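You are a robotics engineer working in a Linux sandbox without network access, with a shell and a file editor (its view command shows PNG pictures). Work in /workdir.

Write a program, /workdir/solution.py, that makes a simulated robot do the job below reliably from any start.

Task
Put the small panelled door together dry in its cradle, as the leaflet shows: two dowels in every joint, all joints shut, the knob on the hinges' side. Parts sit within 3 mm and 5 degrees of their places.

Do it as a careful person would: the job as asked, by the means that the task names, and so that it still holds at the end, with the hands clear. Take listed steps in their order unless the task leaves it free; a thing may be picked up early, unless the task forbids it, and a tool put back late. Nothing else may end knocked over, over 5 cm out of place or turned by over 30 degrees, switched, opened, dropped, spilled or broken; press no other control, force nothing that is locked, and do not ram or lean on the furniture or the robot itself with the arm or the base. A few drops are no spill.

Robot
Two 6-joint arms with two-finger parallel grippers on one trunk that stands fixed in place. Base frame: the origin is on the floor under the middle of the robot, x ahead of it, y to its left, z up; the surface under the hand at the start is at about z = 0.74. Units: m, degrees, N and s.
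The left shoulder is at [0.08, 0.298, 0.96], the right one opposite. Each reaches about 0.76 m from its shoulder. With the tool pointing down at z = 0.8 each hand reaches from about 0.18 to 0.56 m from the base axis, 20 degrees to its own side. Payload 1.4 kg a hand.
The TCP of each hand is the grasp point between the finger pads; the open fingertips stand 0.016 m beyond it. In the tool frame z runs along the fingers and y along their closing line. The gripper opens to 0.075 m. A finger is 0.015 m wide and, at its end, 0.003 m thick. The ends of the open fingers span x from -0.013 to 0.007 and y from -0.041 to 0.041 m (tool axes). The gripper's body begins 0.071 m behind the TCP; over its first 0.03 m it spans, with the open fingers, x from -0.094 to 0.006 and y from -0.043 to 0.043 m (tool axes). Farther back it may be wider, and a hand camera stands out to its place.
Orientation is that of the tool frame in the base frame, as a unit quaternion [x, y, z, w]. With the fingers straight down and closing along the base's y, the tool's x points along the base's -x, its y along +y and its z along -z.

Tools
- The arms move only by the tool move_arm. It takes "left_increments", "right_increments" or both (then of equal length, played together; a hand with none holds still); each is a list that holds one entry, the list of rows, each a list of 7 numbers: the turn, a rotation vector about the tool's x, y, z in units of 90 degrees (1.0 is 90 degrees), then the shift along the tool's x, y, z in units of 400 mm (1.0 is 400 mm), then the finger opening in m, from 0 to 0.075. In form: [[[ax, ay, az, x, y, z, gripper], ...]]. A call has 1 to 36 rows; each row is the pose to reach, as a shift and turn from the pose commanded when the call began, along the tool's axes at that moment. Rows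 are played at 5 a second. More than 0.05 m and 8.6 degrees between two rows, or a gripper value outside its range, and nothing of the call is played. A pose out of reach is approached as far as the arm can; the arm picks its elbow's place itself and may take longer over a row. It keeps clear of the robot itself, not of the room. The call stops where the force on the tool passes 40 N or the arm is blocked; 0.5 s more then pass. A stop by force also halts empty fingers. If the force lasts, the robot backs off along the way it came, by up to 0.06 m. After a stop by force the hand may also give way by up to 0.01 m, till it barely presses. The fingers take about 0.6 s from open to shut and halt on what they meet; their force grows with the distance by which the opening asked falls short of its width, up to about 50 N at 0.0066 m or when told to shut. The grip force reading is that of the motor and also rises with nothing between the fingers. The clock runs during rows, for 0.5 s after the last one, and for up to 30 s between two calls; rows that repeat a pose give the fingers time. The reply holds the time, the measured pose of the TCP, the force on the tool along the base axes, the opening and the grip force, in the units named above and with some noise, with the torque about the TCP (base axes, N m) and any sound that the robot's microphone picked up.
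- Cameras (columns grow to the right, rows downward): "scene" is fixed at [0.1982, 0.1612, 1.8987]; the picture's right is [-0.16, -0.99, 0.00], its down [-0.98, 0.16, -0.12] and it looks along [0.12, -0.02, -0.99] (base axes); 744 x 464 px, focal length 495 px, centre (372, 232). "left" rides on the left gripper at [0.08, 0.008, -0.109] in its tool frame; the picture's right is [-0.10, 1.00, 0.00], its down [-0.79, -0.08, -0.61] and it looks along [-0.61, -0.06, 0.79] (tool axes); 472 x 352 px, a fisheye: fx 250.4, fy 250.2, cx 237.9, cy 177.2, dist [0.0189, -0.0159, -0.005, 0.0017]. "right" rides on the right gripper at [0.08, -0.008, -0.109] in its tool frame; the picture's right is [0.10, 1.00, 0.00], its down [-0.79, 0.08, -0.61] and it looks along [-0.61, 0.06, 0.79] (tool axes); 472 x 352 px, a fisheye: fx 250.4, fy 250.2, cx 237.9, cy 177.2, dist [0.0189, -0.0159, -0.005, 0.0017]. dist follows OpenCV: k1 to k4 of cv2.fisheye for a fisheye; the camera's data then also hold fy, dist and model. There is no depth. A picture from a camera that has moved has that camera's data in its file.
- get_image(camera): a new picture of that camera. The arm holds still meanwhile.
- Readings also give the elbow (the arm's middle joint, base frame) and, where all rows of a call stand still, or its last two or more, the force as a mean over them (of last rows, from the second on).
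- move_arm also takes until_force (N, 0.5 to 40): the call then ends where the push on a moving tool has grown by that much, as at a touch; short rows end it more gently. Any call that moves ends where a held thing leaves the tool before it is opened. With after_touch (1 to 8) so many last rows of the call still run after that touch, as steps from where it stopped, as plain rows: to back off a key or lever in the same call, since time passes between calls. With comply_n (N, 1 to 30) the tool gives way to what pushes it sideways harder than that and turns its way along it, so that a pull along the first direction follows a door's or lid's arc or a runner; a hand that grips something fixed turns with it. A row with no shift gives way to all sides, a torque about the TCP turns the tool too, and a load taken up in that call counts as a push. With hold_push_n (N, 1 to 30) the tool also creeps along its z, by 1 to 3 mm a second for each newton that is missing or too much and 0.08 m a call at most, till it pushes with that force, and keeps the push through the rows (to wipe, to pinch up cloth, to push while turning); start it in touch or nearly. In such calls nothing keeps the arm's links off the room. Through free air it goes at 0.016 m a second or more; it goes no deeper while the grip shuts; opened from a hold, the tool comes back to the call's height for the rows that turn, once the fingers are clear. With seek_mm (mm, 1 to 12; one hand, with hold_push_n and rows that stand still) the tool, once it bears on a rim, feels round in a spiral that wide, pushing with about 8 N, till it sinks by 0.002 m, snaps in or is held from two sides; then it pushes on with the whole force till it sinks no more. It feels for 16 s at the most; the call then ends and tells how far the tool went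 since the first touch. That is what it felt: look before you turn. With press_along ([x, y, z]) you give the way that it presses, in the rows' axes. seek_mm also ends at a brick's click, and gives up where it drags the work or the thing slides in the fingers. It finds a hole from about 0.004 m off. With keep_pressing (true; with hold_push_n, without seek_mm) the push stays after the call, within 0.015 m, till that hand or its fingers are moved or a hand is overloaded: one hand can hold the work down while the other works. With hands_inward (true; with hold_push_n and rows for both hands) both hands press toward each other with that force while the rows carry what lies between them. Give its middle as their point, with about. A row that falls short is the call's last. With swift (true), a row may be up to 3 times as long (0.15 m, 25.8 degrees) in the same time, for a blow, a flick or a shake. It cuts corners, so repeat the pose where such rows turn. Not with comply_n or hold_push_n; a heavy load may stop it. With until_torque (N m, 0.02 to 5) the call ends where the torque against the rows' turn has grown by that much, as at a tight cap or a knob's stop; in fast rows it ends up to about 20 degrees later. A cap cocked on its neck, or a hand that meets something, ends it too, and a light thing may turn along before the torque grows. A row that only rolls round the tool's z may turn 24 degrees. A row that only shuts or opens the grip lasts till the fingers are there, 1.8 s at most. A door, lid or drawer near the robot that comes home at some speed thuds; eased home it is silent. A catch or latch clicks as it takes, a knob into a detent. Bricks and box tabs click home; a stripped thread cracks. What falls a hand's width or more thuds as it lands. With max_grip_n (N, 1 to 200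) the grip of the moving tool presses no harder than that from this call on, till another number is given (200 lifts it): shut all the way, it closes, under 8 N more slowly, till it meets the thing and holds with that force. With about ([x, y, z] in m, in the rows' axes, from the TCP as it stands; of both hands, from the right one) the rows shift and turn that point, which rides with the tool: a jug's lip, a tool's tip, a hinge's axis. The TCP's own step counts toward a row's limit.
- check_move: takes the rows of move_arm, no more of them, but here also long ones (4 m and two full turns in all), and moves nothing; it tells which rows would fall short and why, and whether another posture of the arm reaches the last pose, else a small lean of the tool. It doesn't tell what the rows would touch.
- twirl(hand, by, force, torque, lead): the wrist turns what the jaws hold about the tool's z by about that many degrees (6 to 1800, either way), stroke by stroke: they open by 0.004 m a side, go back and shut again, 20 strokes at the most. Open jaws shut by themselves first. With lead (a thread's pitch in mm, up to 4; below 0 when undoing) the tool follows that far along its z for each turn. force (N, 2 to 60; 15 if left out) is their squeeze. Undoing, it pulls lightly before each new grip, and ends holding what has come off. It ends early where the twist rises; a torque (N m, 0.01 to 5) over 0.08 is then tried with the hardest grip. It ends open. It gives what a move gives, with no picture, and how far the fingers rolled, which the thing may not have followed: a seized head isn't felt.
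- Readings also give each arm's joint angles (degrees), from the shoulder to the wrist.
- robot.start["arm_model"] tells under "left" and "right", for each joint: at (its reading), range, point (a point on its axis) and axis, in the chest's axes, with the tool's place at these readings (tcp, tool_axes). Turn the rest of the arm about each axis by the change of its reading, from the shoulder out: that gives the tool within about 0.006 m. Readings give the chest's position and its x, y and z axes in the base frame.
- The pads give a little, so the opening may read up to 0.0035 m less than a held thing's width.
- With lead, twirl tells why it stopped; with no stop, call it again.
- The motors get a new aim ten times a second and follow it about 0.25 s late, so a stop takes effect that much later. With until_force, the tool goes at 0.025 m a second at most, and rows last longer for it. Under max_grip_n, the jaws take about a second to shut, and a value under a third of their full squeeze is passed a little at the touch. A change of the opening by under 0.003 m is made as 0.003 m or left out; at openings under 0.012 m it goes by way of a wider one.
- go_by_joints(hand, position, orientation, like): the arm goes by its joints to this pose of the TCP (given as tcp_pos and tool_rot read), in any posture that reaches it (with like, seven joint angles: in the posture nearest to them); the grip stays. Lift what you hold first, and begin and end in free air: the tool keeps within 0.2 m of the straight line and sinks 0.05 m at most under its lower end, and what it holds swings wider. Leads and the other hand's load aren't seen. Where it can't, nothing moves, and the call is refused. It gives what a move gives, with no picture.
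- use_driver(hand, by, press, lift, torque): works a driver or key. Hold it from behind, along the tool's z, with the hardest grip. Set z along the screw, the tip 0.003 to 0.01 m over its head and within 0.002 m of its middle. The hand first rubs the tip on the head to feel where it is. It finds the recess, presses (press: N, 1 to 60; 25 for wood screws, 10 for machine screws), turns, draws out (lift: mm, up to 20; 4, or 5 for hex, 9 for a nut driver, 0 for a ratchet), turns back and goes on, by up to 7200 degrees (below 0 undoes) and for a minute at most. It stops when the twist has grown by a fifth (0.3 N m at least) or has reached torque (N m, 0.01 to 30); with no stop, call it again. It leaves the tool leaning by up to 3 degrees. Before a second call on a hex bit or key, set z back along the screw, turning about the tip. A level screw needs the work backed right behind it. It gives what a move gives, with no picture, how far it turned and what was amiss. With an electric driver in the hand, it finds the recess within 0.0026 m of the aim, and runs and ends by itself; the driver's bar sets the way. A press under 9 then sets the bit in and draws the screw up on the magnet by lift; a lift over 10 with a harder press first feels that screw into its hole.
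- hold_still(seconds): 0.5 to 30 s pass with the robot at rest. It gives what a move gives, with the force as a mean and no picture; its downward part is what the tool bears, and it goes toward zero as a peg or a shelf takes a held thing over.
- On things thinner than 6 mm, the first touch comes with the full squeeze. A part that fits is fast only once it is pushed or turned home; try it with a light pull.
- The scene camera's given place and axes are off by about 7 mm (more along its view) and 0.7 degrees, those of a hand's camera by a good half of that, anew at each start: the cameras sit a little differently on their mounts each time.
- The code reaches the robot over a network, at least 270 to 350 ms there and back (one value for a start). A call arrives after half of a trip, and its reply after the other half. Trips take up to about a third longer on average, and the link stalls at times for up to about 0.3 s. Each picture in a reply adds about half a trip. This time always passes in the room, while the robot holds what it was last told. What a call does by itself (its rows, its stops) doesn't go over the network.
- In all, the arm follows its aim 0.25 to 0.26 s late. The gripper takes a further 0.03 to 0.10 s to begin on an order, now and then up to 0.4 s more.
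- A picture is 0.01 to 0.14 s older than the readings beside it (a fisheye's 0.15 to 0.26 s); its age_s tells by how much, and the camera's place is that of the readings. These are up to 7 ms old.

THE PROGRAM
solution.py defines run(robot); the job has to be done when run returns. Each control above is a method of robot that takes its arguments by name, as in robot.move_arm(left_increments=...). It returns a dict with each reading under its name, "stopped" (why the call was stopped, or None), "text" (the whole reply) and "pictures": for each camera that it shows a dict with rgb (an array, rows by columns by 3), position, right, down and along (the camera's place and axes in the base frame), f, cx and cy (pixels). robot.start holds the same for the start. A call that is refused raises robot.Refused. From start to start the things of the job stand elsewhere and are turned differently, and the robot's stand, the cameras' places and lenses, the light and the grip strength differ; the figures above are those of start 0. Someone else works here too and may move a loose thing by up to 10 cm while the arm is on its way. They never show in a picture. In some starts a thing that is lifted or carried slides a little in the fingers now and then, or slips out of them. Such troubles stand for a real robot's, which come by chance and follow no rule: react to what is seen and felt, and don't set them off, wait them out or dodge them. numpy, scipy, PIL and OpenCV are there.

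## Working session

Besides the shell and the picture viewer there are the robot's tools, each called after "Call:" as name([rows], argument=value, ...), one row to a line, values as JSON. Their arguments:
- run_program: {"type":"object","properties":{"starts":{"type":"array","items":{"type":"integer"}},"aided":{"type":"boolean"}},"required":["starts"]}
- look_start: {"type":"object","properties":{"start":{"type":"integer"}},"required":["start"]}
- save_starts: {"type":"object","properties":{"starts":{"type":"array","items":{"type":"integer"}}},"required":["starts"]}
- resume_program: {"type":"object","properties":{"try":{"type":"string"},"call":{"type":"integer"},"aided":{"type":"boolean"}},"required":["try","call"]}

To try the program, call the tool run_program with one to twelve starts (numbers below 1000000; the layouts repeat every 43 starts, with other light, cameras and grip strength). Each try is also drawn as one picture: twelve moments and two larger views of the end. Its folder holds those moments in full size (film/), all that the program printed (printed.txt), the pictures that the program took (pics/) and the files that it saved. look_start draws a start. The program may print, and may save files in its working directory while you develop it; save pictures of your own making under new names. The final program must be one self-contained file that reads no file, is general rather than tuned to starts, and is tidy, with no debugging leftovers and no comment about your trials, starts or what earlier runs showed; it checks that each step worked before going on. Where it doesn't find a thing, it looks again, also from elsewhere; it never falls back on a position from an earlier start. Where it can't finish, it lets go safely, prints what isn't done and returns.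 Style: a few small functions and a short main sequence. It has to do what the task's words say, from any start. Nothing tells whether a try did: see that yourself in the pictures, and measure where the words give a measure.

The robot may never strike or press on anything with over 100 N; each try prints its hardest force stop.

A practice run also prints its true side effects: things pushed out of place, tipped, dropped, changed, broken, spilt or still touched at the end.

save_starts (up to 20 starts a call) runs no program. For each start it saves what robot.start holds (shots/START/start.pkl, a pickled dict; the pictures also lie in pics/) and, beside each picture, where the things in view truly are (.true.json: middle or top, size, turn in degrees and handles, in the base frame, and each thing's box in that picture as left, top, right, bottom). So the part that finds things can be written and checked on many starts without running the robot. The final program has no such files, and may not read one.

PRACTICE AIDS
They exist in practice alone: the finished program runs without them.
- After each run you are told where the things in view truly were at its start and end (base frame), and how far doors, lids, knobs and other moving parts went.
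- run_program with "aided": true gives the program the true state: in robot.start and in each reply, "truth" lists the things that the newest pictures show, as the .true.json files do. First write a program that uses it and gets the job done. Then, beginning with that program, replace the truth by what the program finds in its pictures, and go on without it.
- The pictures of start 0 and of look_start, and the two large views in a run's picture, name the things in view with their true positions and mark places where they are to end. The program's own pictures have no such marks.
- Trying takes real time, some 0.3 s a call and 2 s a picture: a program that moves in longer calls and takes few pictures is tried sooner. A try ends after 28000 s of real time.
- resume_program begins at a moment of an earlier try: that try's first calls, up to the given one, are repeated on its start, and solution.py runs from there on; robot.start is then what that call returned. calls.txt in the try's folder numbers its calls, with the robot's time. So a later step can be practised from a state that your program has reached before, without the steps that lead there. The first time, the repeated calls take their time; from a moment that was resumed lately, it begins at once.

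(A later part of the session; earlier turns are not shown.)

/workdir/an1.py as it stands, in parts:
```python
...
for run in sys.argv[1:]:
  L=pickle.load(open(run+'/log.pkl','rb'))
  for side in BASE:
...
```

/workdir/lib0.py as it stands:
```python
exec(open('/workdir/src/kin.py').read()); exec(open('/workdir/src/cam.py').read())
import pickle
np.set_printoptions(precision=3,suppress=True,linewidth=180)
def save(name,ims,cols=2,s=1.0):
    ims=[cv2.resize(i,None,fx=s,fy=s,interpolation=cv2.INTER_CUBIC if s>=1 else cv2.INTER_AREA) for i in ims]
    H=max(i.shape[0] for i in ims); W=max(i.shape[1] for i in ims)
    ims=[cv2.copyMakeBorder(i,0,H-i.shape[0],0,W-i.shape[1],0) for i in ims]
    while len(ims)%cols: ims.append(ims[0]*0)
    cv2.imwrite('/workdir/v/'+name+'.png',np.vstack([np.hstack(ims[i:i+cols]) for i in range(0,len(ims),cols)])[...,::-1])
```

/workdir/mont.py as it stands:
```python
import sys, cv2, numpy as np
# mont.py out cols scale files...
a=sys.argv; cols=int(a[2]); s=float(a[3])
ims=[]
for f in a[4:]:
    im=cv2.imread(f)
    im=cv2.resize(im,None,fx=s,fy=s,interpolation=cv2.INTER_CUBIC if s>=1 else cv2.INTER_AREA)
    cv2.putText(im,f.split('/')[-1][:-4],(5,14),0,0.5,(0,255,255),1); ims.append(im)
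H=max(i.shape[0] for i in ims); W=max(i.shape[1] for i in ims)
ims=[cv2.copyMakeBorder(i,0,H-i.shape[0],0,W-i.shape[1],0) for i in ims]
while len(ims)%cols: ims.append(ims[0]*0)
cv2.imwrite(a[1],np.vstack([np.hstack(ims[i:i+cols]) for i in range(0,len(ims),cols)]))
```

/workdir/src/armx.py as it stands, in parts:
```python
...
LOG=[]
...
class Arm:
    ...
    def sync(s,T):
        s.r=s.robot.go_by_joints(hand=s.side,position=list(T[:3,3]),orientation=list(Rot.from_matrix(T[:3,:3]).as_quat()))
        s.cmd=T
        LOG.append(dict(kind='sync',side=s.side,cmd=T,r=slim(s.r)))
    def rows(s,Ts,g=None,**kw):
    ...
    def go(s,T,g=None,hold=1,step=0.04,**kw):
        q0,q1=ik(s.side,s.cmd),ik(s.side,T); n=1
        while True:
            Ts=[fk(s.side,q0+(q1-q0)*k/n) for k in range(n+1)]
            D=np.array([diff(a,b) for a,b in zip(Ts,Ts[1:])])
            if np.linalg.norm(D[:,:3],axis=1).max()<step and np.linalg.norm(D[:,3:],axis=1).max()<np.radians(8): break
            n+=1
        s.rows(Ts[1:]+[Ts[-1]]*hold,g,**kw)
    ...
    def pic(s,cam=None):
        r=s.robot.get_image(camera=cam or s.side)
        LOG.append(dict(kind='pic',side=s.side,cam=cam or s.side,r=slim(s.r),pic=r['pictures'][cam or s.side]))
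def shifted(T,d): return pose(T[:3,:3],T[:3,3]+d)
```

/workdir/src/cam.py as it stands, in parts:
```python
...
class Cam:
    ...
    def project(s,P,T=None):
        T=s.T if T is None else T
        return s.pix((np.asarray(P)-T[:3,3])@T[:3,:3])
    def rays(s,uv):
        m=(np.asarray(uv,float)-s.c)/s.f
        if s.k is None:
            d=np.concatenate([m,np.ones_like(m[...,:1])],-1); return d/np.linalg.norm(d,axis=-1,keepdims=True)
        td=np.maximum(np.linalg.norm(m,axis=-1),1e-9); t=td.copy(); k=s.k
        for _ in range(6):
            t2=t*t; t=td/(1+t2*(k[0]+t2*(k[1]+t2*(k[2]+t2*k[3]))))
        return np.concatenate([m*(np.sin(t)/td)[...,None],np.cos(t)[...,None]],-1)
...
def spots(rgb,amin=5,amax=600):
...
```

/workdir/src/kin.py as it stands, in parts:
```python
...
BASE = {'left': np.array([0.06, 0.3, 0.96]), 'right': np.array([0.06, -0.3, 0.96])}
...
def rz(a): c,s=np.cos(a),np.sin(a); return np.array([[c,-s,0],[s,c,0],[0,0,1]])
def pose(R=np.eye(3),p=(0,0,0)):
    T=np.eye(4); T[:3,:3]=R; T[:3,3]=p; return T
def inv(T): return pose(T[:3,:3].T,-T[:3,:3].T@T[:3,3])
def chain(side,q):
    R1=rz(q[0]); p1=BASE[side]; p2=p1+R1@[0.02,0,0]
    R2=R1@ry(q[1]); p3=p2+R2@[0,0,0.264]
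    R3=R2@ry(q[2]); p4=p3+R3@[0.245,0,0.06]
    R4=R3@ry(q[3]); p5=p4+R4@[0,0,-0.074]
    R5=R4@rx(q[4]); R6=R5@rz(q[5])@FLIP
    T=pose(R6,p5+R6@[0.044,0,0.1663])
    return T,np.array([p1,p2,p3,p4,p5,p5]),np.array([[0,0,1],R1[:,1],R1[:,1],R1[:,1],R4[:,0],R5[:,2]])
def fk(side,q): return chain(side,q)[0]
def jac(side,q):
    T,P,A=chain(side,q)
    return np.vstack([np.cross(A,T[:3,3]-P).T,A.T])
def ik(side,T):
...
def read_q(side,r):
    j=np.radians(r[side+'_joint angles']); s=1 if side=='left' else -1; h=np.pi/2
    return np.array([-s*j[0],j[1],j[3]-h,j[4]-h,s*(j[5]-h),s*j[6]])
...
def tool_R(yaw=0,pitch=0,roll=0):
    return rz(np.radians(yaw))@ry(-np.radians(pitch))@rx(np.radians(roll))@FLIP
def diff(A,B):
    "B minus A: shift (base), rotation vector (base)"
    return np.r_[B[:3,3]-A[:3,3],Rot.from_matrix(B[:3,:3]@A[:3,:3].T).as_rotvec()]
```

View /workdir/v/a.png

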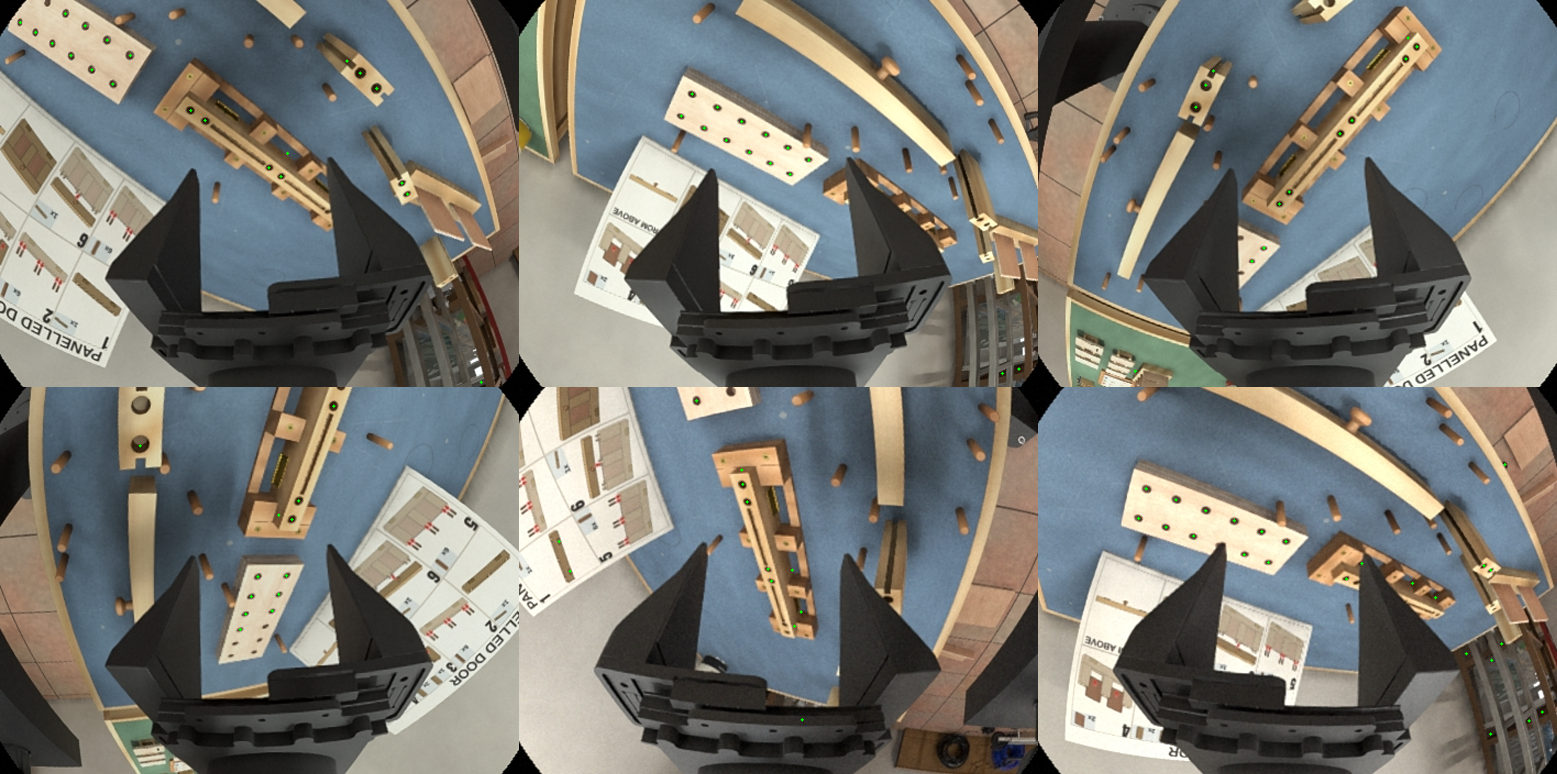

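```bash
cd /workdir; cat > ba1.py <<'EOF'
from lib0 import *
import sys
from scipy.optimize import least_squares
from scipy.spatial import cKDTree
run=sys.argv[1]
L=pickle.load(open(run+'/log.pkl','rb'))
P=[];last={}
for e in L:
    if e['kind']!='pic':
        q=read_q(e['side'],e['r']); e['dq']=q-last.get(e['side'],q); last[e['side']]=q; cur=e
    elif e['cam']!='scene':
        e['r']=cur['r']; e['dq']=cur['dq']; e['C']=Cam(e['pic']); e['S']=spots(e['pic']['rgb']); P.append(e)
# initial landmarks
board=[(0.545-0.046*i,-0.198+0.0365*j,0.76) for i in range(2) for j in range(6)]
stile=[(0.508,0.219+y,0.785) for y in (-0.136,-0.114,-0.011,0.011,0.114,0.136)]
X=np.array(board+stile)+[-0.0,0.0,0]
def rails():
    out=[]
    for x,y,a in ((0.374,0.313,-98),(0.335,0.171,97)):
        for s in (-1,1): out.append((x+s*0.011*np.cos(np.radians(a)),y+s*0.011*np.sin(np.radians(a)),0.85))
    return out
X=np.vstack([X,rails()])
def match(e,X,T,tol):
    uv=e['C'].project(X,T); d,i=cKDTree(e['S'][:,:2]).query(uv); return np.where(d<tol)[0],i[d<tol],d
def move(T,x): return pose(Rot.from_rotvec(x[3:6]).as_matrix()@T[:3,:3],T[:3,3]+x[:3])
def pnp(e,X,T,a,b,w=(100,30)):
    f=lambda x:np.r_[(e['C'].project(X[a],move(T,x))-e['S'][b,:2]).ravel(),x[:3]*w[0],x[3:]*w[1]]
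    return move(T,least_squares(f,np.zeros(6),loss='soft_l1').x)
for e in P:
    C=e['C']; e['T']=C.T
    if len(e['S'])<6: e['m']=([],[]); continue
    best=None
    D=C.rays(e['S'][:,:2])@C.T[:3,:3].T; V=X-C.T[:3,3]; V/=np.linalg.norm(V,axis=1)[:,None]
    for d in D:
        for v in V:
            if d@v<np.cos(0.16): continue
            for roll in (-0.06,-0.03,0,0.03,0.06):
                R=Rot.from_rotvec(v*roll)*Rot.from_rotvec(np.cross(d,v)); T=pose(R.as_matrix()@C.T[:3,:3],C.T[:3,3])
                a,b,dd=match(e,X,T,6); sc=np.sum(np.exp(-(dd/5)**2))-np.arccos(min(1,d@v))*5
                if best is None or sc>best[0]: best=sc,T,a,b
    _,T,a,b=best
    for tol in (7,6,5):
        T=pnp(e,X,T,a,b); a,b,_=match(e,X,T,tol)
    e['T']=T; e['m']=a,b
for it in range(4):
    # triangulate with prior
    for k in range(len(X)):
        ob=[(e,e['m'][1][list(e['m'][0]).index(k)]) for e in P if k in e['m'][0] and len(e['m'][0])>=7]
        if len(ob)>2: X[k]=least_squares(lambda x:np.concatenate([e['C'].project(x,e['T'])-e['S'][b,:2] for e,b in ob]),X[k],loss='soft_l1').x
    for e in P:
        if len(e['m'][0])<4: continue
        e['T']=pnp(e,X,e['T'],*e['m'],w=(10,3)); a,b,d=match(e,X,e['T'],4); e['m']=a,b
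print([len(e['m'][0]) for e in P])
for e in P: e.pop('pic'); e['C'].rgb=None; e['C']=e['C'].__dict__
pickle.dump((P,X),open(run+'/m.pkl','wb'))
for e in P[:8]+P[-8:]:
    d=diff(e['C']['T'],e['T']); print(len(e['m'][0]),d[:3]*1000,np.degrees(d[3:]))
EOF
time python3 ba1.py runs/006_start0; python3 ba1.py runs/006_start43 | head -5
```

```text
[14, 12, 8, 11, 4, 3, 12, 17, 12, 16, 6, 6, 13, 14, 11, 15, 15, 16, 9, 10, 11, 15, 9, 9, 6, 10, 14, 7, 13, 11, 7, 12, 10, 19, 13, 13, 13, 13, 12, 5, 14, 13, 11, 10, 17, 12, 13, 10, 12, 17, 16, 12, 15, 17, 13, 16, 16, 17, 14, 14, 16, 14, 7, 12, 16, 17, 11, 15, 12, 10, 13, 14]
14 [-1.148 -1.144  3.827] [ 2.929 -0.538 -2.739]
12 [-10.307  -6.794  -6.459] [ 3.808 -3.031 -1.854]
8 [5.706 2.432 8.531] [ 2.987 -1.446 -2.909]
11 [-3.077  1.142 20.019] [ 4.838 -2.048 -0.783]
4 [0.524 1.92  3.422] [ 2.772 -3.68  -1.516]
3 [-0.233  1.817  1.335] [ 2.302 -3.52  -0.693]
12 [ 2.331 10.704  1.248] [ 3.498 -2.215 -2.243]
17 [-2.561  0.452  3.477] [ 3.149 -0.992 -2.998]
16 [8.875 8.056 1.144] [-0.813 -0.813 -2.769]
17 [9.17  8.702 1.218] [-0.792 -0.776 -2.712]
11 [-3.571 -1.317 -0.432] [ 0.247 -0.853 -1.825]
15 [-5.526  2.021 -7.812] [ 0.59  -2.196 -1.852]
12 [-6.27  -3.054 -3.553] [ 0.414 -0.741 -1.78 ]
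10 [12.597  6.825 -3.009] [-0.701 -1.011 -2.838]
13 [-3.783 -0.073 -5.62 ] [ 0.717 -1.747 -1.744]
14 [-3.171 -2.744 -5.724] [ 0.977 -1.771 -1.555]
[14, 14, 12, 10, 7, 5, 12, 15, 13, 13, 6, 6, 13, 12, 13, 14, 16, 11, 11, 9, 14, 17, 7, 8, 7, 10, 15, 5, 14, 14, 8, 13, 9, 16, 16, 14, 13, 13, 12, 5, 15, 14, 15, 10, 15, 12, 14, 12, 12, 15, 13, 12, 16, 15, 13, 18, 17, 17, 14, 15, 15, 14, 6, 13, 16, 18, 11, 15, 13, 9, 14, 14]
14 [ 1.088 -9.732 -2.005] [ 5.693 -1.145 -1.405]
14 [  4.005  -5.095 -19.565] [ 5.065 -3.112 -0.802]
12 [-11.31  -18.33  -11.271] [ 4.976 -5.982 -1.91 ]
10 [  8.84  -10.559   8.091] [ 4.368 -1.667 -0.798]
real	0m5.823s
user	0m5.928s
sys	0m0.086s
```

```bash
cd /workdir; cat > ba2.py <<'EOF'
from lib0 import *
import sys
from scipy.optimize import least_squares
run=sys.argv[1]
P,X0=pickle.load(open(run+'/m.pkl','rb'))
P=[e for e in P if len(e['m'][0])>=7]
C=Cam.__new__(Cam); C.__dict__=P[0]['C']
MOUNT={}
for s in BASE:
    Ms=[inv(fk(s,read_q(s,e['r'])))@e['C']['T'] for e in P if e['side']==s]
    Ms=np.array(Ms); MOUNT[s]=pose(Rot.from_matrix(Ms[:,:3,:3]).mean().as_matrix(),np.median(Ms[:,:3,3],0))
    print(s,MOUNT[s][:3,3]*1000,Rot.from_matrix(MOUNT[s][:3,:3]).as_rotvec(),Ms[:,:3,3].std(0)*1000)
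def grav(side,q):
    T,Pj,A=chain(side,q)
    ms=[(1.47,(Pj[1]+Pj[2])/2,1),(0.98,(Pj[2]+Pj[3])/2,2),(0.47,(Pj[3]+Pj[4])/2,3),(0.4,Pj[4],4),(0.75,T[:3,3]+T[:3,:3]@[-0.035,0,-0.095],5)]
    return np.array([sum(A[j]@np.cross(c-Pj[j],[0,0,-9.81*m]) for m,c,l in ms if l>=j) for j in range(6)])
for e in P:
    e['q']=ik(e['side'],e['C']['T']@inv(MOUNT[e['side']])); 
    if e['q'] is None: e['q']=read_q(e['side'],e['r'])
    e['g']=grav(e['side'],e['q'])
    e['tau']=jac(e['side'],e['q']).T@np.r_[e['r'][e['side']+'_wrist_force'],e['r'][e['side']+'_torque']]
def small(x): return pose(Rot.from_rotvec(x[3:]).as_matrix(),x[:3])
def fit(terms,verbose=True):
    nt=len(terms)*6+6
    def campose(x,e):
        o=len(X0)*3+nt*(e['side']=='right'); y=x[o:o+nt]; q=e['q'].copy()
        for i,t in enumerate(terms):
            b={'off':1,'grav':e['g']*0.3,'dir':np.tanh(e['dq']/0.01),'gs':np.tanh(e['g']/0.1),'scale':e['q'],'tau':e['tau']}[t]
            q+=y[6+6*i:12+6*i]*b
        return fk(e['side'],q)@MOUNT[e['side']]@small(y[:6])
    def res(x,prior=True):
        X=X0+x[:len(X0)*3].reshape(-1,3)
        r=np.concatenate([(C.project(X[e['m'][0]],campose(x,e))-e['S'][e['m'][1],:2]).ravel() for e in P])
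        if not prior: return r
        y=x[len(X0)*3:]
        d=X-X0
        rail=np.r_[(X[18]+X[19])/2-[0.374,0.313,0.85],(X[20]+X[21])/2-[0.335,0.171,0.85]]
        return np.r_[r,y*5,d.ravel()*2,rail*600]
    o=least_squares(res,np.zeros(len(X0)*3+2*nt),loss='cauchy',f_scale=1.0,max_nfev=25,x_scale=0.01)
    r=res(o.x,False); print(terms,'median abs',np.median(np.abs(r)).round(3),'p90',np.percentile(np.abs(r),90).round(2))
    if verbose:
      for k,s in enumerate(BASE):
        y=o.x[len(X0)*3+nt*k:][:nt]; print(s,'mount',y[:3]*1000,np.degrees(y[3:6]))
        for i,t in enumerate(terms): print('   ',t,np.degrees(y[6+6*i:12+6*i]))
    return o.x,campose
if __name__=='__main__':
    fit(['off'],False)
    fit(['off','grav'])
    x,cp=fit(['off','grav','dir','gs'])
    X=X0+x[:len(X0)*3].reshape(-1,3); print((X*1000).round(1).T)
EOF
time python3 ba2.py runs/006_start0
```

```text
left [  80.022    8.068 -108.953] [-0.496 -0.547  1.6  ] [0.415 0.41  0.476]
right [  80.553   -7.492 -110.   ] [-0.534 -0.482  1.414] [0.442 0.42  0.287]
['off'] median abs 0.322 p90 0.78
['off', 'grav'] median abs 0.298 p90 0.76
left mount [  1.      3.737 -14.616] [-0.015 -0.094  0.471]
    off [-0.773  1.009 -0.626  0.542  2.598 -0.439]
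    grav [ 0.    -0.083  0.741 -1.376  0.849  0.26 ]
right mount [ 4.382  1.887 -5.157] [-0.322 -0.217  0.655]
    off [ 0.111  0.226  1.091 -0.437 -0.205 -0.682]
    grav [-0.     0.026 -0.059  0.27   2.503  0.022]
['off', 'grav', 'dir', 'gs'] median abs 0.156 p90 0.43
left mount [ 0.939  1.531 -9.828] [ 0.036 -0.135  0.576]
    off [-0.512  0.501 -1.011  0.399  2.465 -0.547]
    grav [ 0.    -0.02   1.632 -1.666  0.113  0.013]
    dir [-0.116 -0.043 -0.046 -0.038 -0.053 -0.036]
    gs [-0.     0.501 -1.011  0.088  0.14   0.379]
right mount [ 3.986  0.807 -1.363] [-0.166 -0.206  0.765]
    off [ 0.334  0.599  0.144 -0.468 -0.259 -0.76 ]
    grav [ 0.    -0.038  0.003  0.802 -0.864  0.001]
    dir [-0.155 -0.017  0.005 -0.004 -0.069 -0.025]
    gs [-0.     0.599  0.144  0.087  0.228 -0.079]
[[ 532.7  532.5  532.3  532.2  532.1  532.   487.7  487.4  487.3  487.2  487.   486.9  489.6  489.4  489.2  489.   489.   488.9  373.6  364.8  330.6  327.8]
 [-190.9 -154.9 -118.8  -82.7  -46.7  -10.7 -191.1 -155.1 -119.   -83.   -46.9  -10.8   88.5  110.6  214.   236.1  339.8  361.8  347.9  303.   163.4  185.2]
 [ 750.3  750.3  750.4  750.4  750.4  750.4  751.1  751.2  751.1  751.   751.1  751.1  774.2  774.3  774.4  774.5  774.6  774.6  831.4  845.1  842.8  843.1]]
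real	0m36.065s
user	0m43.819s
sys	0m0.084s
```

```bash
cd /workdir; cat > ba3.py <<'EOF'
from lib0 import *
import sys
from scipy.optimize import least_squares
from scipy.spatial import cKDTree
run=sys.argv[1]
P,X0=pickle.load(open(run+'/m.pkl','rb'))
C=Cam.__new__(Cam); C.__dict__=P[0]['C']
MOUNT={}
for s in BASE:
    Ms=np.array([inv(fk(s,read_q(s,e['r'])))@e['C']['T'] for e in P if e['side']==s])
    MOUNT[s]=pose(Rot.from_matrix(Ms[:,:3,:3]).mean().as_matrix(),np.median(Ms[:,:3,3],0))
def grav(side,q):
    T,Pj,A=chain(side,q)
    ms=[(1.47,(Pj[1]+Pj[2])/2,1),(0.98,(Pj[2]+Pj[3])/2,2),(0.47,(Pj[3]+Pj[4])/2,3),(0.4,Pj[4],4),(0.75,T[:3,3]+T[:3,:3]@[-0.035,0,-0.095],5)]
    return np.array([sum(A[j]@np.cross(c-Pj[j],[0,0,-9.81*m]) for m,c,l in ms if l>=j) for j in range(6)])
for e in P:
    e['q']=ik(e['side'],e['C']['T']@inv(MOUNT[e['side']])); 
    if e['q'] is None or abs(e['q']-read_q(e['side'],e['r'])).max()>0.01: e['q']=read_q(e['side'],e['r'])
    e['g']=grav(e['side'],e['q'])
    k=np.array([i for i,a in enumerate(e['m'][0]) if a not in(18,19)],int); e['m']=(np.array(e['m'][0],int)[k],np.array(e['m'][1],int)[k]) if len(k)>=7 else (k[:0],k[:0])
def small(x): return pose(Rot.from_rotvec(x[3:]).as_matrix(),x[:3])
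def land(y):
    B=np.array([(0.0225-0.045*i,(j-2.5)*0.036,0) for i in range(2) for j in range(6)])@rz(y[2]).T+[0.51+y[0],-0.1+y[1],0.762+y[3]]
    a,b=0.011+y[7],0.1255+y[8]
    S=np.array([(0,v,0) for v in (-b-a,-b+a,-a,a,b-a,b+a)])@rz(y[6]).T+[0.49+y[4],0.225+y[5],0.785]
    R=[(x+s*a*np.cos(np.radians(w)+dw),yy+s*a*np.sin(np.radians(w)+dw),0.85) for x,yy,w,dw in ((0.374,0.313,-98,y[9]),(0.335,0.171,97,y[10])) for s in(-1,1)]
    R=np.array(R); R[:2,:2]+=y[11:13]; R[2:,:2]+=y[13:15]
    return np.vstack([B,S,R])
NL=15
def fit(terms,x0=None,verbose=True):
    nt=len(terms)*6+6
    def campose(x,e):
        o=NL+nt*(e['side']=='right'); y=x[o:o+nt]; q=e['q'].copy()
        for i,t in enumerate(terms):
            b={'off':1,'grav':e['g']*0.3,'dir':np.tanh(e['dq']/0.01),'gs':np.tanh(e['g']/0.1)*[0,0,0,1,1,1],'scale':e['q'],'sin':np.sin(e['q']),'cos':np.cos(e['q'])-1}[t]
            q+=y[6+6*i:12+6*i]*b
        return fk(e['side'],q)@MOUNT[e['side']]@small(y[:6])
    def res(x,prior=True):
        X=land(x)
        r=np.concatenate([(C.project(X[e['m'][0]],campose(x,e))-e['S'][e['m'][1],:2]).ravel() for e in P if len(e['m'][0])])
        return np.r_[r,x[NL:]*10,x[11:15]*500] if prior else r
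    x=np.zeros(NL+2*nt)
    if x0 is not None:
        x[:NL]=x0[:NL]; n0=(len(x0)-NL)//2; x[NL:NL+n0]=x0[NL:NL+n0]; x[NL+nt:NL+nt+n0]=x0[NL+n0:]
    o=least_squares(res,x,loss='cauchy',f_scale=1.0 if x0 is not None else 3,max_nfev=15,x_scale=0.01)
    r=res(o.x,False); print(terms,len(r),'median abs',np.median(np.abs(r)).round(3),'p90',np.percentile(np.abs(r),90).round(2))
    if verbose:
      for k,s in enumerate(BASE):
        y=o.x[NL+nt*k:][:nt]; print(s,'mount',y[:3]*1000,np.degrees(y[3:6]))
        for i,t in enumerate(terms): print('   ',t,np.degrees(y[6+6*i:12+6*i]))
    X=land(o.x)
    for e in P:
        e['T']=campose(o.x,e)
        d,i=cKDTree(e['S'][:,:2]).query(C.project(X,e['T'])); e['m']=np.where(d<3.5)[0],i[d<3.5]
    return o.x
x=fit(['off'],None,False); x=fit(['off'],x,False)
x=fit(['off','grav','dir'],x); x0=x; print(x[:NL]*1000)
x=fit(['off','grav','dir','gs'],x0)
x=fit(['off','grav','dir','gs','scale'],x)
pickle.dump((x0,MOUNT,land(x0),P),open(run+'/cal.pkl','wb'))
print((land(x0)*1000).round(1).T[:,12:])
EOF
time python3 ba3.py runs/006_start0 > v/o1 & python3 ba3.py runs/006_start43 > v/o2; wait; cat v/o1 v/o2
```

```text
['off'] 1686 median abs 0.364 p90 0.87
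['off'] 1832 median abs 0.372 p90 0.92
['off', 'grav', 'dir'] 1846 median abs 0.218 p90 0.59
left mount [  0.682   2.488 -10.828] [-0.006 -0.071  0.664]
    off [-0.577 -0.632 -2.14   0.923  2.534 -0.574]
    grav [ 0.     0.153  1.725 -0.797  0.63   5.301]
    dir [-0.108 -0.015 -0.004 -0.008 -0.044 -0.016]
right mount [ 5.247  2.189 -2.719] [-0.25  -0.397  0.552]
    off [ 0.356 -0.305 -0.296 -0.022 -0.294 -0.723]
    grav [-0.     0.091  0.493  0.314  1.542 -0.815]
    dir [-0.159 -0.011  0.011 -0.006 -0.069 -0.024]
[ -0.518  -0.799   3.605  -0.579  -1.15   -0.144   0.883   0.04   -0.126 645.788  -1.433   1.122   7.047  -6.055   4.564]
['off', 'grav', 'dir', 'gs'] 1862 median abs 0.213 p90 0.57
left mount [  0.726   2.369 -10.675] [-0.023 -0.081  0.668]
    off [-0.568 -0.563 -2.184  0.952  2.52  -0.584]
    grav [ 0.     0.142  1.701 -1.178 -3.019  0.012]
    dir [-0.118 -0.021 -0.007 -0.011 -0.055 -0.01 ]
    gs [-0.    -0.    -0.     0.064  0.167  0.289]
right mount [ 5.27   2.151 -2.666] [-0.238 -0.399  0.548]
    off [ 0.345 -0.34  -0.058 -0.061 -0.294 -0.722]
    grav [-0.     0.105  0.334  0.374 -6.358  0.056]
    dir [-0.155 -0.002  0.017 -0.008 -0.07  -0.025]
    gs [ 0.     0.    -0.     0.041  0.342 -0.082]
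['off', 'grav', 'dir', 'gs', 'scale'] 1862 median abs 0.204 p90 0.52
left mount [ 0.795  1.304 -9.738] [ 0.036 -0.098  0.671]
    off [-0.79  -2.09  -1.425  1.409  2.515 -0.597]
    grav [ 0.     1.26   0.602 -0.247  0.783 -0.007]
    dir [-0.128 -0.004 -0.004 -0.008 -0.068  0.017]
    gs [ 0.    -0.    -0.     0.069  0.244 -0.275]
    scale [-0.14  -2.385  0.253 -0.059  0.734 -0.094]
right mount [ 5.057  1.714 -2.527] [-0.214 -0.366  0.544]
    off [ 0.02  -0.071 -0.668 -0.008 -0.303 -0.695]
    grav [-0.    -0.071  0.631 -0.313 -2.425  0.05 ]
    dir [-0.159 -0.01   0.012 -0.006 -0.074 -0.027]
    gs [0.    0.    0.    0.065 0.327 0.008]
    scale [ 0.098  0.437 -0.048 -0.242  0.54   0.022]
[[489.  489.  488.9 488.8 488.7 488.7 369.8 380.5 330.3 327.6]
 [ 88.4 110.5 213.8 235.9 339.2 361.3 329.7 310.4 164.6 186.5]
 [785.  785.  785.  785.  785.  785.  850.  850.  850.  850. ]]
['off'] 1682 median abs 0.375 p90 0.91
['off'] 1868 median abs 0.364 p90 0.89
['off', 'grav', 'dir'] 1864 median abs 0.23 p90 0.6
left mount [2.091 4.133 7.599] [-0.066 -0.103  0.56 ]
    off [-0.484 -0.354 -0.402  1.293  2.433 -0.519]
    grav [-0.     0.147  0.254  1.318  0.417 11.517]
    dir [-0.094 -0.011  0.015 -0.004 -0.056 -0.017]
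right mount [ 5.01  -0.216  1.926] [ 0.339 -0.052  0.746]
    off [ 0.544 -0.542  0.26   0.108 -0.339 -0.656]
    grav [ 0.     0.124  0.184  0.649  1.753 -1.736]
    dir [-0.144 -0.004  0.015 -0.006 -0.071 -0.05 ]
[   -0.277    -0.782     5.148    -0.468    -1.493     0.018     3.651     0.054    -0.101 -2281.471    -1.38      0.        0.       -6.151     4.557]
['off', 'grav', 'dir', 'gs'] 1864 median abs 0.219 p90 0.58
left mount [2.009 4.217 7.584] [-0.071 -0.096  0.578]
    off [-0.458 -0.311 -0.537  1.255  2.418 -0.528]
    grav [ 0.     0.136  0.344  0.641 -3.115  0.017]
    dir [-0.105 -0.022  0.011 -0.005 -0.066 -0.014]
    gs [-0.    -0.    -0.     0.076  0.157  0.428]
right mount [ 5.034 -0.341  2.041] [ 0.346 -0.053  0.734]
    off [ 0.537 -0.524  0.31   0.113 -0.328 -0.648]
    grav [-0.     0.126  0.108  0.675 -2.957  0.063]
    dir [-0.143  0.008  0.026 -0.005 -0.072 -0.055]
    gs [ 0.     0.    -0.     0.038  0.208 -0.17 ]
['off', 'grav', 'dir', 'gs', 'scale'] 1870 median abs 0.211 p90 0.58
left mount [2.085 3.93  8.009] [-0.077 -0.108  0.554]
    off [-0.762  0.117 -1.942  1.586  2.438 -0.517]
    grav [ 0.     0.067  0.84   0.45  -2.733  0.01 ]
    dir [-0.101 -0.026  0.008 -0.008 -0.061  0.013]
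    gs [ 0.     0.    -0.     0.084  0.132 -0.027]
    scale [-0.279  0.288  0.251  0.163 -0.126 -0.098]
right mount [ 4.951 -0.844  2.122] [ 0.29  -0.036  0.709]
    off [ 0.328 -0.671 -0.042  0.305 -0.335 -0.617]
    grav [-0.     0.161  0.252  0.48  -1.956  0.059]
    dir [-0.133  0.     0.021 -0.006 -0.069 -0.067]
    gs [ 0.    -0.     0.     0.05   0.188 -0.065]
    scale [-0.021  0.148  0.125 -0.002 -0.002  0.057]
[[489.  488.9 488.5 488.5 488.1 488.  381.3 366.7 330.2 327.5]
 [ 88.6 110.7 214.  236.1 339.4 361.5 304.7 321.3 164.6 186.5]
 [785.  785.  785.  785.  785.  785.  850.  850.  850.  850. ]]
real	0m31.277s
user	0m30.776s
sys	0m0.073s
```

```bash
cd /workdir; cat > ortho.py <<'EOF'
from lib0 import *
run='runs/006_start0'
x0,MOUNT,X,P=pickle.load(open(run+'/cal.pkl','rb'))
L=[e for e in pickle.load(open(run+'/log.pkl','rb')) if e['kind']=='pic' and e['cam']!='scene']
CR=pose(rz(x0[6]),[0.49+x0[4],0.225+x0[5],0.74])
cams=[Cam(l['pic'],e['T']) for l,e in zip(L,P) if len(e['m'][0])>=10]
def ortho(o,u,v,nu,nv,res,sel=None):
    g=np.array(o)+np.arange(nu)[None,:,None]*np.array(u)*res+np.arange(nv)[:,None,None]*np.array(v)*res
    G=g@CR[:3,:3].T+CR[:3,3]; st=[]
    for c in cams:
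        if sel and not sel(inv(CR)@c.T): continue
        uv=c.project(G).astype(np.float32); im=cv2.remap(c.rgb,uv[...,0],uv[...,1],cv2.INTER_CUBIC).astype(np.float32)
        im[im.max(-1)<45]=np.nan; st.append(im)
    print(len(st))
    return np.nan_to_num(np.nanmedian(st,0)).clip(0,255).astype(np.uint8)
def ticks(im,o_u,o_v,res):
    im=im.copy()
    for k in range(-400,400,10):
        a=int(round((k*0.001-o_u)/res))
        if 0<=a<im.shape[1]: im[:6 if k%50 else 14,a]=(255,0,0); 
        if 0<=a<im.shape[1] and k%20==0: cv2.putText(im,str(k),(a-10,24),0,0.35,(255,255,255),1)
        b=int(round((k*0.001-o_v)/res))
        if 0<=b<im.shape[0]: im[b,:8]=(255,0,0); cv2.putText(im,str(k),(10,b+3),0,0.35,(255,255,255),1)
    return im
if __name__=='__main__':
    r=0.00025; ims=[]
    for z in (0.006,0.022,0.045):
        ims.append(ticks(ortho([-0.05,-0.19,z],[0,1,0],[1,0,0],1520,400,r,lambda T:np.hypot(T[0,3],T[1,3])<0.22),-0.19,-0.05,r))
    save('a',ims,1)
EOF
python3 ortho.py 2>&1 | grep -v -i warn
```

```text
  return np.nan_to_num(np.nanmedian(st,0)).clip(0,255).astype(np.uint8)
20
20
20
```

View /workdir/v/a.png

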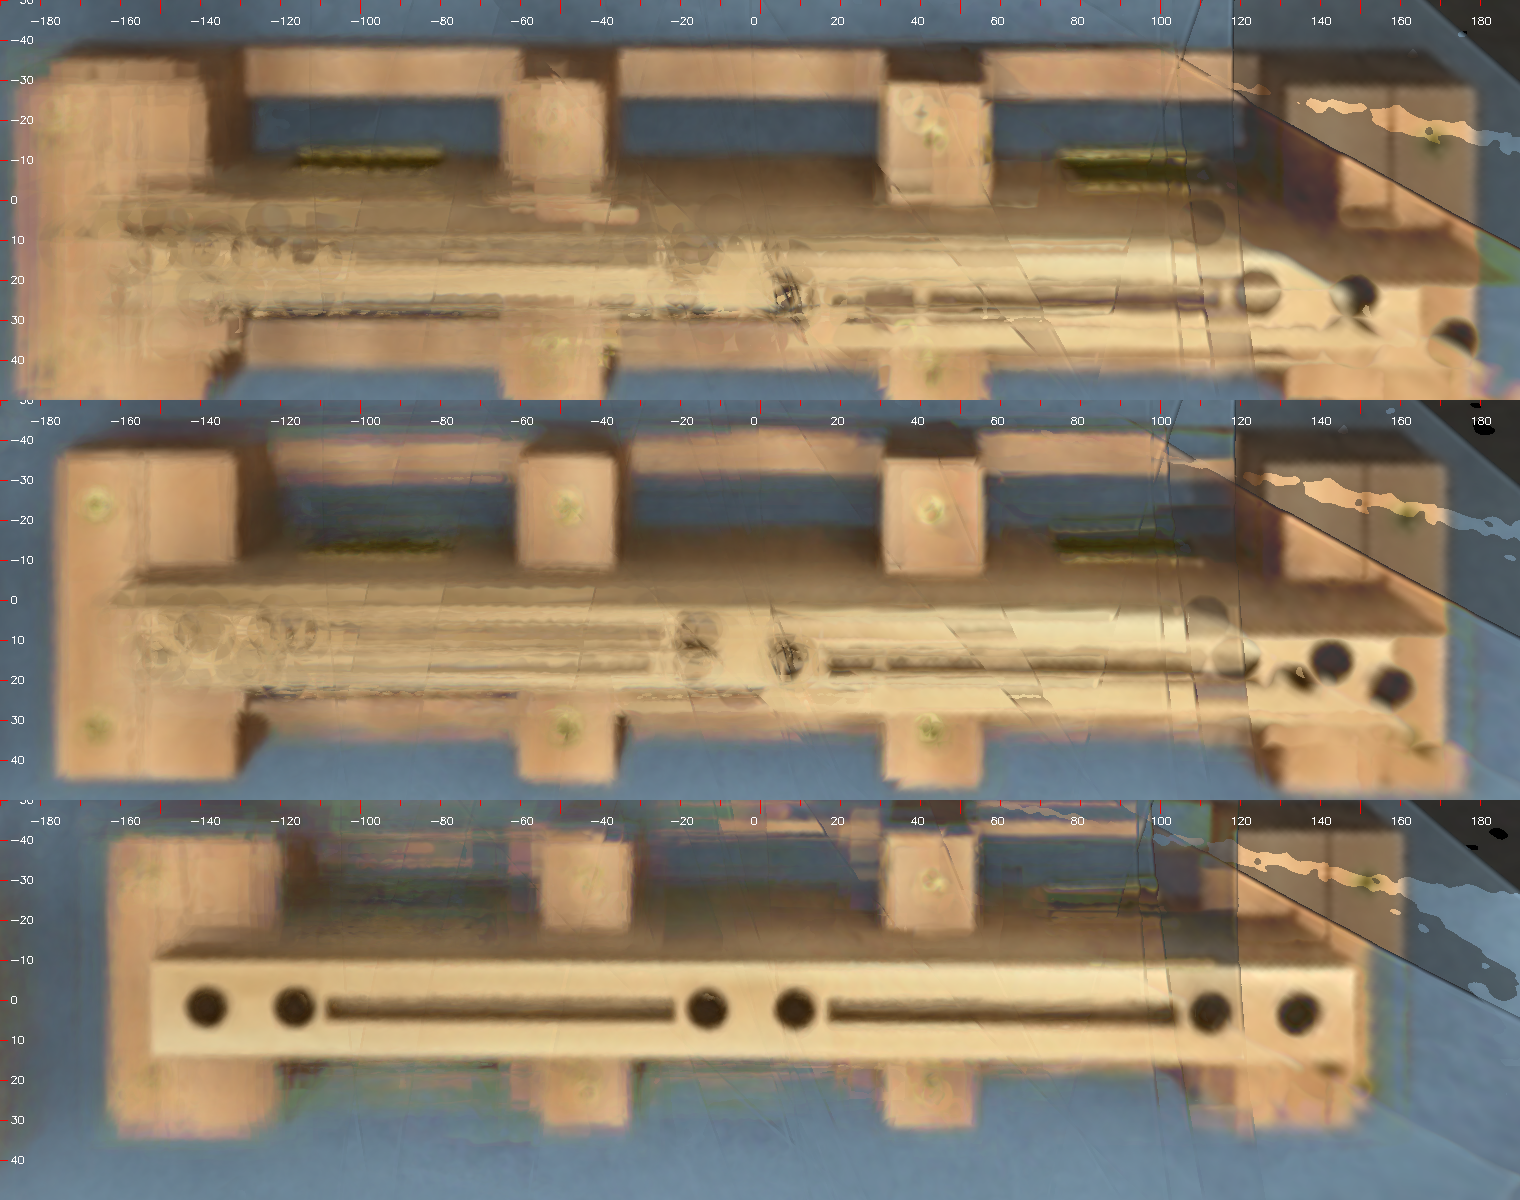

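```bash
cd /workdir
cat > src/exp3.py <<'EOF'
def show(a,tag):
    q=ik('left',a.T()); d=diff(a.cmd,a.T())
    tau=jac('left',q).T@np.r_[a.r['left_wrist_force'],a.r['left_torque']]
    print(tag,'e',(d[:3]*1000).round(1),'dq',np.degrees(read_q('left',a.r)-ik('left',a.cmd)).round(1),'tau',tau.round(1))
def run(robot):
    a=Arm(robot,'left'); b=Arm(robot,'right')
    T=pose(tool_R(0,20),[0.48,0.15,0.85]); a.sync(shifted(T,[0,0,0.08])); a.go(T); show(a,'down')
    for k in range(4): a.rows([a.cmd]); show(a,'row')
    a.go(shifted(T,[0,0,0.08]),hold=0); show(a,'up')
    for k in range(4): a.r=robot.hold_still(seconds=0.5); show(a,'still')
    for k in range(5): a.rows([a.cmd]); show(a,'row')
    for k in range(2): a.rows([a.cmd]*10); show(a,'rows10')
    for k in range(8): a.go(shifted(a.cmd,[0,0,0.0003]),hold=0); show(a,'tiny')
    for k in range(4): a.go(shifted(a.cmd,[0,0,-0.01]),step=0.001,hold=2); show(a,'slow')
    # photos of the left gripper
    b.sync(pose(tool_R(0,0),[0.3,-0.35,1.0]))
    a.go(pose(tool_R(0,0),[0.36,0.10,0.97]))
    for tgt in ((90,35,0,[0.38,-0.16,0.99]),):
        b.go(pose(tool_R(*tgt[:3]),tgt[3])); b.pic()
        for yaw in (-45,-90,45,80):
            a.go(pose(tool_R(yaw,0),np.array([0.404,0.10,0.97])-0.044*rz(np.radians(yaw))[:,0])); b.pic()
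        a.go(pose(tool_R(-90,0),np.array([0.404,0.144,0.97])),g=0.0,hold=4); b.pic()
        a.go(pose(tool_R(80,0),np.array([0.404,0.10,0.97])-0.044*rz(np.radians(80))[:,0])); b.pic()
    a.go(pose(tool_R(0,0),[0.55-0.1,0.5,1.0]))
    for g in (0,0.01,0.024,0.05,0.075):
        a.go(a.cmd,g=g,hold=4); a.pic()
    pickle.dump(LOG,open('log.pkl','wb'))
EOF
cat src/kin.py src/armx.py src/exp3.py > solution.py
```

```text
(no output)
```

Call:
run_program(starts=[0])

```text
start 0: the program crashed; ended at 82 s after 46 calls; force stops 0; side effects: none; picture: runs/008_start0/film.png
truly, at the start (base frame, m): knob stile middle [0.335, -0.048, 0.762], turned -89.0 degrees; end rail middle [0.374, 0.313, 0.795], turned -98.0 degrees; twin-grooved rail middle [0.335, 0.171, 0.795], turned 97.0 degrees; end rail middle [0.413, 0.66, 0.795], turned -166.0 degrees; plywood door panel middle [0.315, 0.563, 0.806], turned -69.0 degrees; plywood door panel middle [0.357, 0.45, 0.806], turned -69.0 degrees; fluted dowel middle [0.255, 0.01, 0.76], turned 90.0 degrees; fluted dowel middle [0.267, 0.124, 0.76], turned 43.0 degrees; fluted dowel middle [0.36, 0.123, 0.76], turned -177.0 degrees; fluted dowel middle [0.588, -0.182, 0.76], turned 179.0 degrees; fluted dowel middle [0.458, -0.045, 0.76], turned 120.0 degrees; fluted dowel middle [0.395, 0.084, 0.76], turned -167.0 degrees; fluted dowel middle [0.375, 0.195, 0.76], turned -150.0 degrees; fluted dowel middle [0.265, 0.047, 0.76], turned 160.0 degrees; fluted dowel middle [0.42, 0.004, 0.76], turned 122.0 degrees; fluted dowel middle [0.32, -0.271, 0.76], turned -129.0 degrees
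truly, at the end (base frame, m): knob stile middle [0.335, -0.048, 0.762], turned -89.0 degrees; end rail middle [0.374, 0.313, 0.795], turned -98.0 degrees; twin-grooved rail middle [0.335, 0.171, 0.795], turned 97.0 degrees; end rail middle [0.413, 0.66, 0.795], turned -166.0 degrees; plywood door panel middle [0.315, 0.563, 0.806], turned -69.0 degrees; plywood door panel middle [0.357, 0.45, 0.806], turned -69.0 degrees; fluted dowel middle [0.255, 0.01, 0.76], turned 90.0 degrees; fluted dowel middle [0.267, 0.124, 0.76], turned 43.0 degrees; fluted dowel middle [0.36, 0.123, 0.76], turned -177.0 degrees; fluted dowel middle [0.588, -0.182, 0.76], turned 179.0 degrees; fluted dowel middle [0.458, -0.045, 0.76], turned 120.0 degrees; fluted dowel middle [0.395, 0.084, 0.76], turned -167.0 degrees; fluted dowel middle [0.375, 0.195, 0.76], turned -150.0 degrees; fluted dowel middle [0.265, 0.047, 0.76], turned 160.0 degrees; fluted dowel middle [0.42, 0.004, 0.76], turned 122.0 degrees; fluted dowel middle [0.32, -0.271, 0.76], turned -129.0 degrees
 0.3  0.3  0.1 -0.1  0. ]
still e [-1.4  1.  -4.3] dq [ 0.1  0.3  0.5 -0.2 -0.2  0.1] tau [-0.2  0.1  0.2  0.1 -0.1  0. ]
row e [-1.4  1.  -4.2] dq [ 0.1  0.3  0.5 -0.2 -0.2  0.1] tau [-0.   0.6  0.4 -0.  -0.1  0. ]
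row e [-1.4  1.  -4.2] dq [ 0.1  0.3  0.5 -0.2 -0.2  0.1] tau [ 0.3  0.4  0.1 -0.1  0.1 -0. ]
row e [-1.4  1.  -4.1] dq [ 0.1  0.3  0.5 -0.2 -0.2  0.1] tau [ 0.1  0.1 -0.  -0.   0.   0. ]
row e [-1.3  0.9 -4.1] dq [ 0.1  0.3  0.4 -0.2 -0.2  0.1] tau [ 0.   0.4  0.3  0.1 -0.  -0. ]
row e [-1.3  0.9 -4. ] dq [ 0.1  0.3  0.4 -0.2 -0.2  0.1] tau [-0.   0.4  0.3  0.  -0.   0. ]
rows10 e [-1.2  0.9 -3.9] dq [ 0.1  0.3  0.4 -0.2 -0.2  0.1] tau [ 0.2  0.3  0.3  0.1  0.1 -0. ]
rows10 e [-1.1  0.9 -3.8] dq [ 0.1  0.3  0.4 -0.2 -0.2  0.1] tau [-0.4  0.1  0.1  0.1 -0.2  0.1]
tiny e [-1.   0.8 -3.6] dq [ 0.1  0.3  0.4 -0.1 -0.2  0.1] tau [ 0.2  0.4  0.5  0.2  0.  -0. ]
tiny e [-0.5  0.6 -2.3] dq [ 0.1  0.2  0.2 -0.1 -0.2 -0. ] tau [-0.2 -0.  -0.4 -0.4 -0.1  0.1]
tiny e [-0.7  0.2 -2.7] dq [ 0.   0.2  0.2 -0.1 -0.2 -0. ] tau [-0.1 -0.  -0.2 -0.2 -0.1  0. ]
tiny e [-0.7  0.2 -3. ] dq [ 0.   0.2  0.3 -0.1 -0.2 -0. ] tau [-0.2 -0.2 -0.6 -0.5 -0.1  0. ]
tiny e [-0.5 -0.  -2.5] dq [ 0.   0.2  0.1  0.  -0.2 -0. ] tau [ 0.3 -0.3 -0.1  0.1  0.1 -0. ]
tiny e [-0.5 -0.  -2.7] dq [ 0.   0.2  0.2 -0.2 -0.2 -0. ] tau [ 0.1  0.2  0.1 -0.1  0.   0. ]
tiny e [-0.5 -0.  -2.9] dq [ 0.   0.2  0.3 -0.2 -0.2 -0. ] tau [ 0.1  0.   0.2  0.1  0.  -0. ]
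tiny e [ 0.  -0.4 -2.5] dq [ 0.   0.2  0.2 -0.2 -0.2 -0. ] tau [-0.   0.5  0.4  0.1  0.   0. ]
slow e [-0.5 -0.5  0.3] dq [ 0.   0.  -0.2  0.3 -0.2 -0. ] tau [-0.2 -0.5 -0.5 -0.2 -0.1  0.1]
slow e [-0.3 -0.6  1.3] dq [ 0.  -0.1 -0.1  0.1 -0.2 -0. ] tau [ 0.1  0.   0.2  0.2  0.  -0. ]
slow e [-0.6 -0.4  2.7] dq [ 0.  -0.4  0.1  0.1 -0.2 -0. ] tau [ 0.4  0.   0.  -0.   0.2 -0. ]
slow e [ 0.1 -0.9  4.7] dq [-0.1 -0.5 -0.3  0.3 -0.2 -0. ] tau [ 0.4 -0.4 -0.3  0.   0.1 -0. ]
Traceback (most recent call last):
  File "solution.py", line 112, in run
    a.go(pose(tool_R(0,0),[0.55-0.1,0.5,1.0]))
    ~~~~^^^^^^^^^^^^^^^^^^^^^^^^^^^^^^^^^^^^^^
  File "solution.py", line 76, in go
    Ts=[fk(s.side,q0+(q1-q0)*k/n) for k in range(n+1)]
                      ~~^~~
TypeError: unsupported operand type(s) for -: 'NoneType' and 'float'
```

```bash
cd /workdir; head -12 runs/008*/printed.txt; python3 mont.py v/a.png 3 1.1 $(ls runs/008*/pics/*right.png | tail -7 | head -6)
```

```text
down e [ 1.  -1.8  4.1] dq [-0.1 -0.1 -0.7  0.7 -0.2  0.1] tau [ 0.  -0.2 -1.  -0.8 -0.1  0.1]
row e [ 0.8 -1.9  3.7] dq [-0.2 -0.1 -0.7  0.8 -0.2  0.2] tau [ 0.  -0.2 -0.2 -0.1  0.  -0. ]
row e [ 0.8 -1.9  3.7] dq [-0.2 -0.1 -0.7  0.8 -0.2  0.2] tau [-0.2  0.1 -0.  -0.1 -0.1  0. ]
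row e [ 0.7 -1.9  3.6] dq [-0.2 -0.1 -0.7  0.8 -0.2  0.2] tau [-0.1 -0.3 -0.1  0.  -0.1 -0. ]
row e [ 0.7 -1.9  3.6] dq [-0.2 -0.1 -0.7  0.8 -0.2  0.2] tau [ 0.1 -0.1 -0.1  0.   0.   0. ]
up e [-1.5  1.2 -4.2] dq [ 0.1  0.2  0.5 -0.2 -0.2  0.1] tau [ 0.1  0.3  0.3  0.1  0.  -0. ]
still e [-1.5  0.9 -4.5] dq [ 0.1  0.3  0.5 -0.2 -0.2  0.1] tau [-0.1  0.4  0.4  0.1 -0.1 -0. ]
still e [-1.5  0.9 -4.4] dq [ 0.1  0.3  0.5 -0.2 -0.2  0.1] tau [-0.1  0.3  0.3  0.1 -0.  -0. ]
still e [-1.5  0.9 -4.4] dq [ 0.1  0.3  0.5 -0.2 -0.2  0.1] tau [-0.3  0.3  0.3  0.1 -0.1  0. ]
still e [-1.4  1.  -4.3] dq [ 0.1  0.3  0.5 -0.2 -0.2  0.1] tau [-0.2  0.1  0.2  0.1 -0.1  0. ]
row e [-1.4  1.  -4.2] dq [ 0.1  0.3  0.5 -0.2 -0.2  0.1] tau [-0.   0.6  0.4 -0.  -0.1  0. ]
row e [-1.4  1.  -4.2] dq [ 0.1  0.3  0.5 -0.2 -0.2  0.1] tau [ 0.3  0.4  0.1 -0.1  0.1 -0. ]
```

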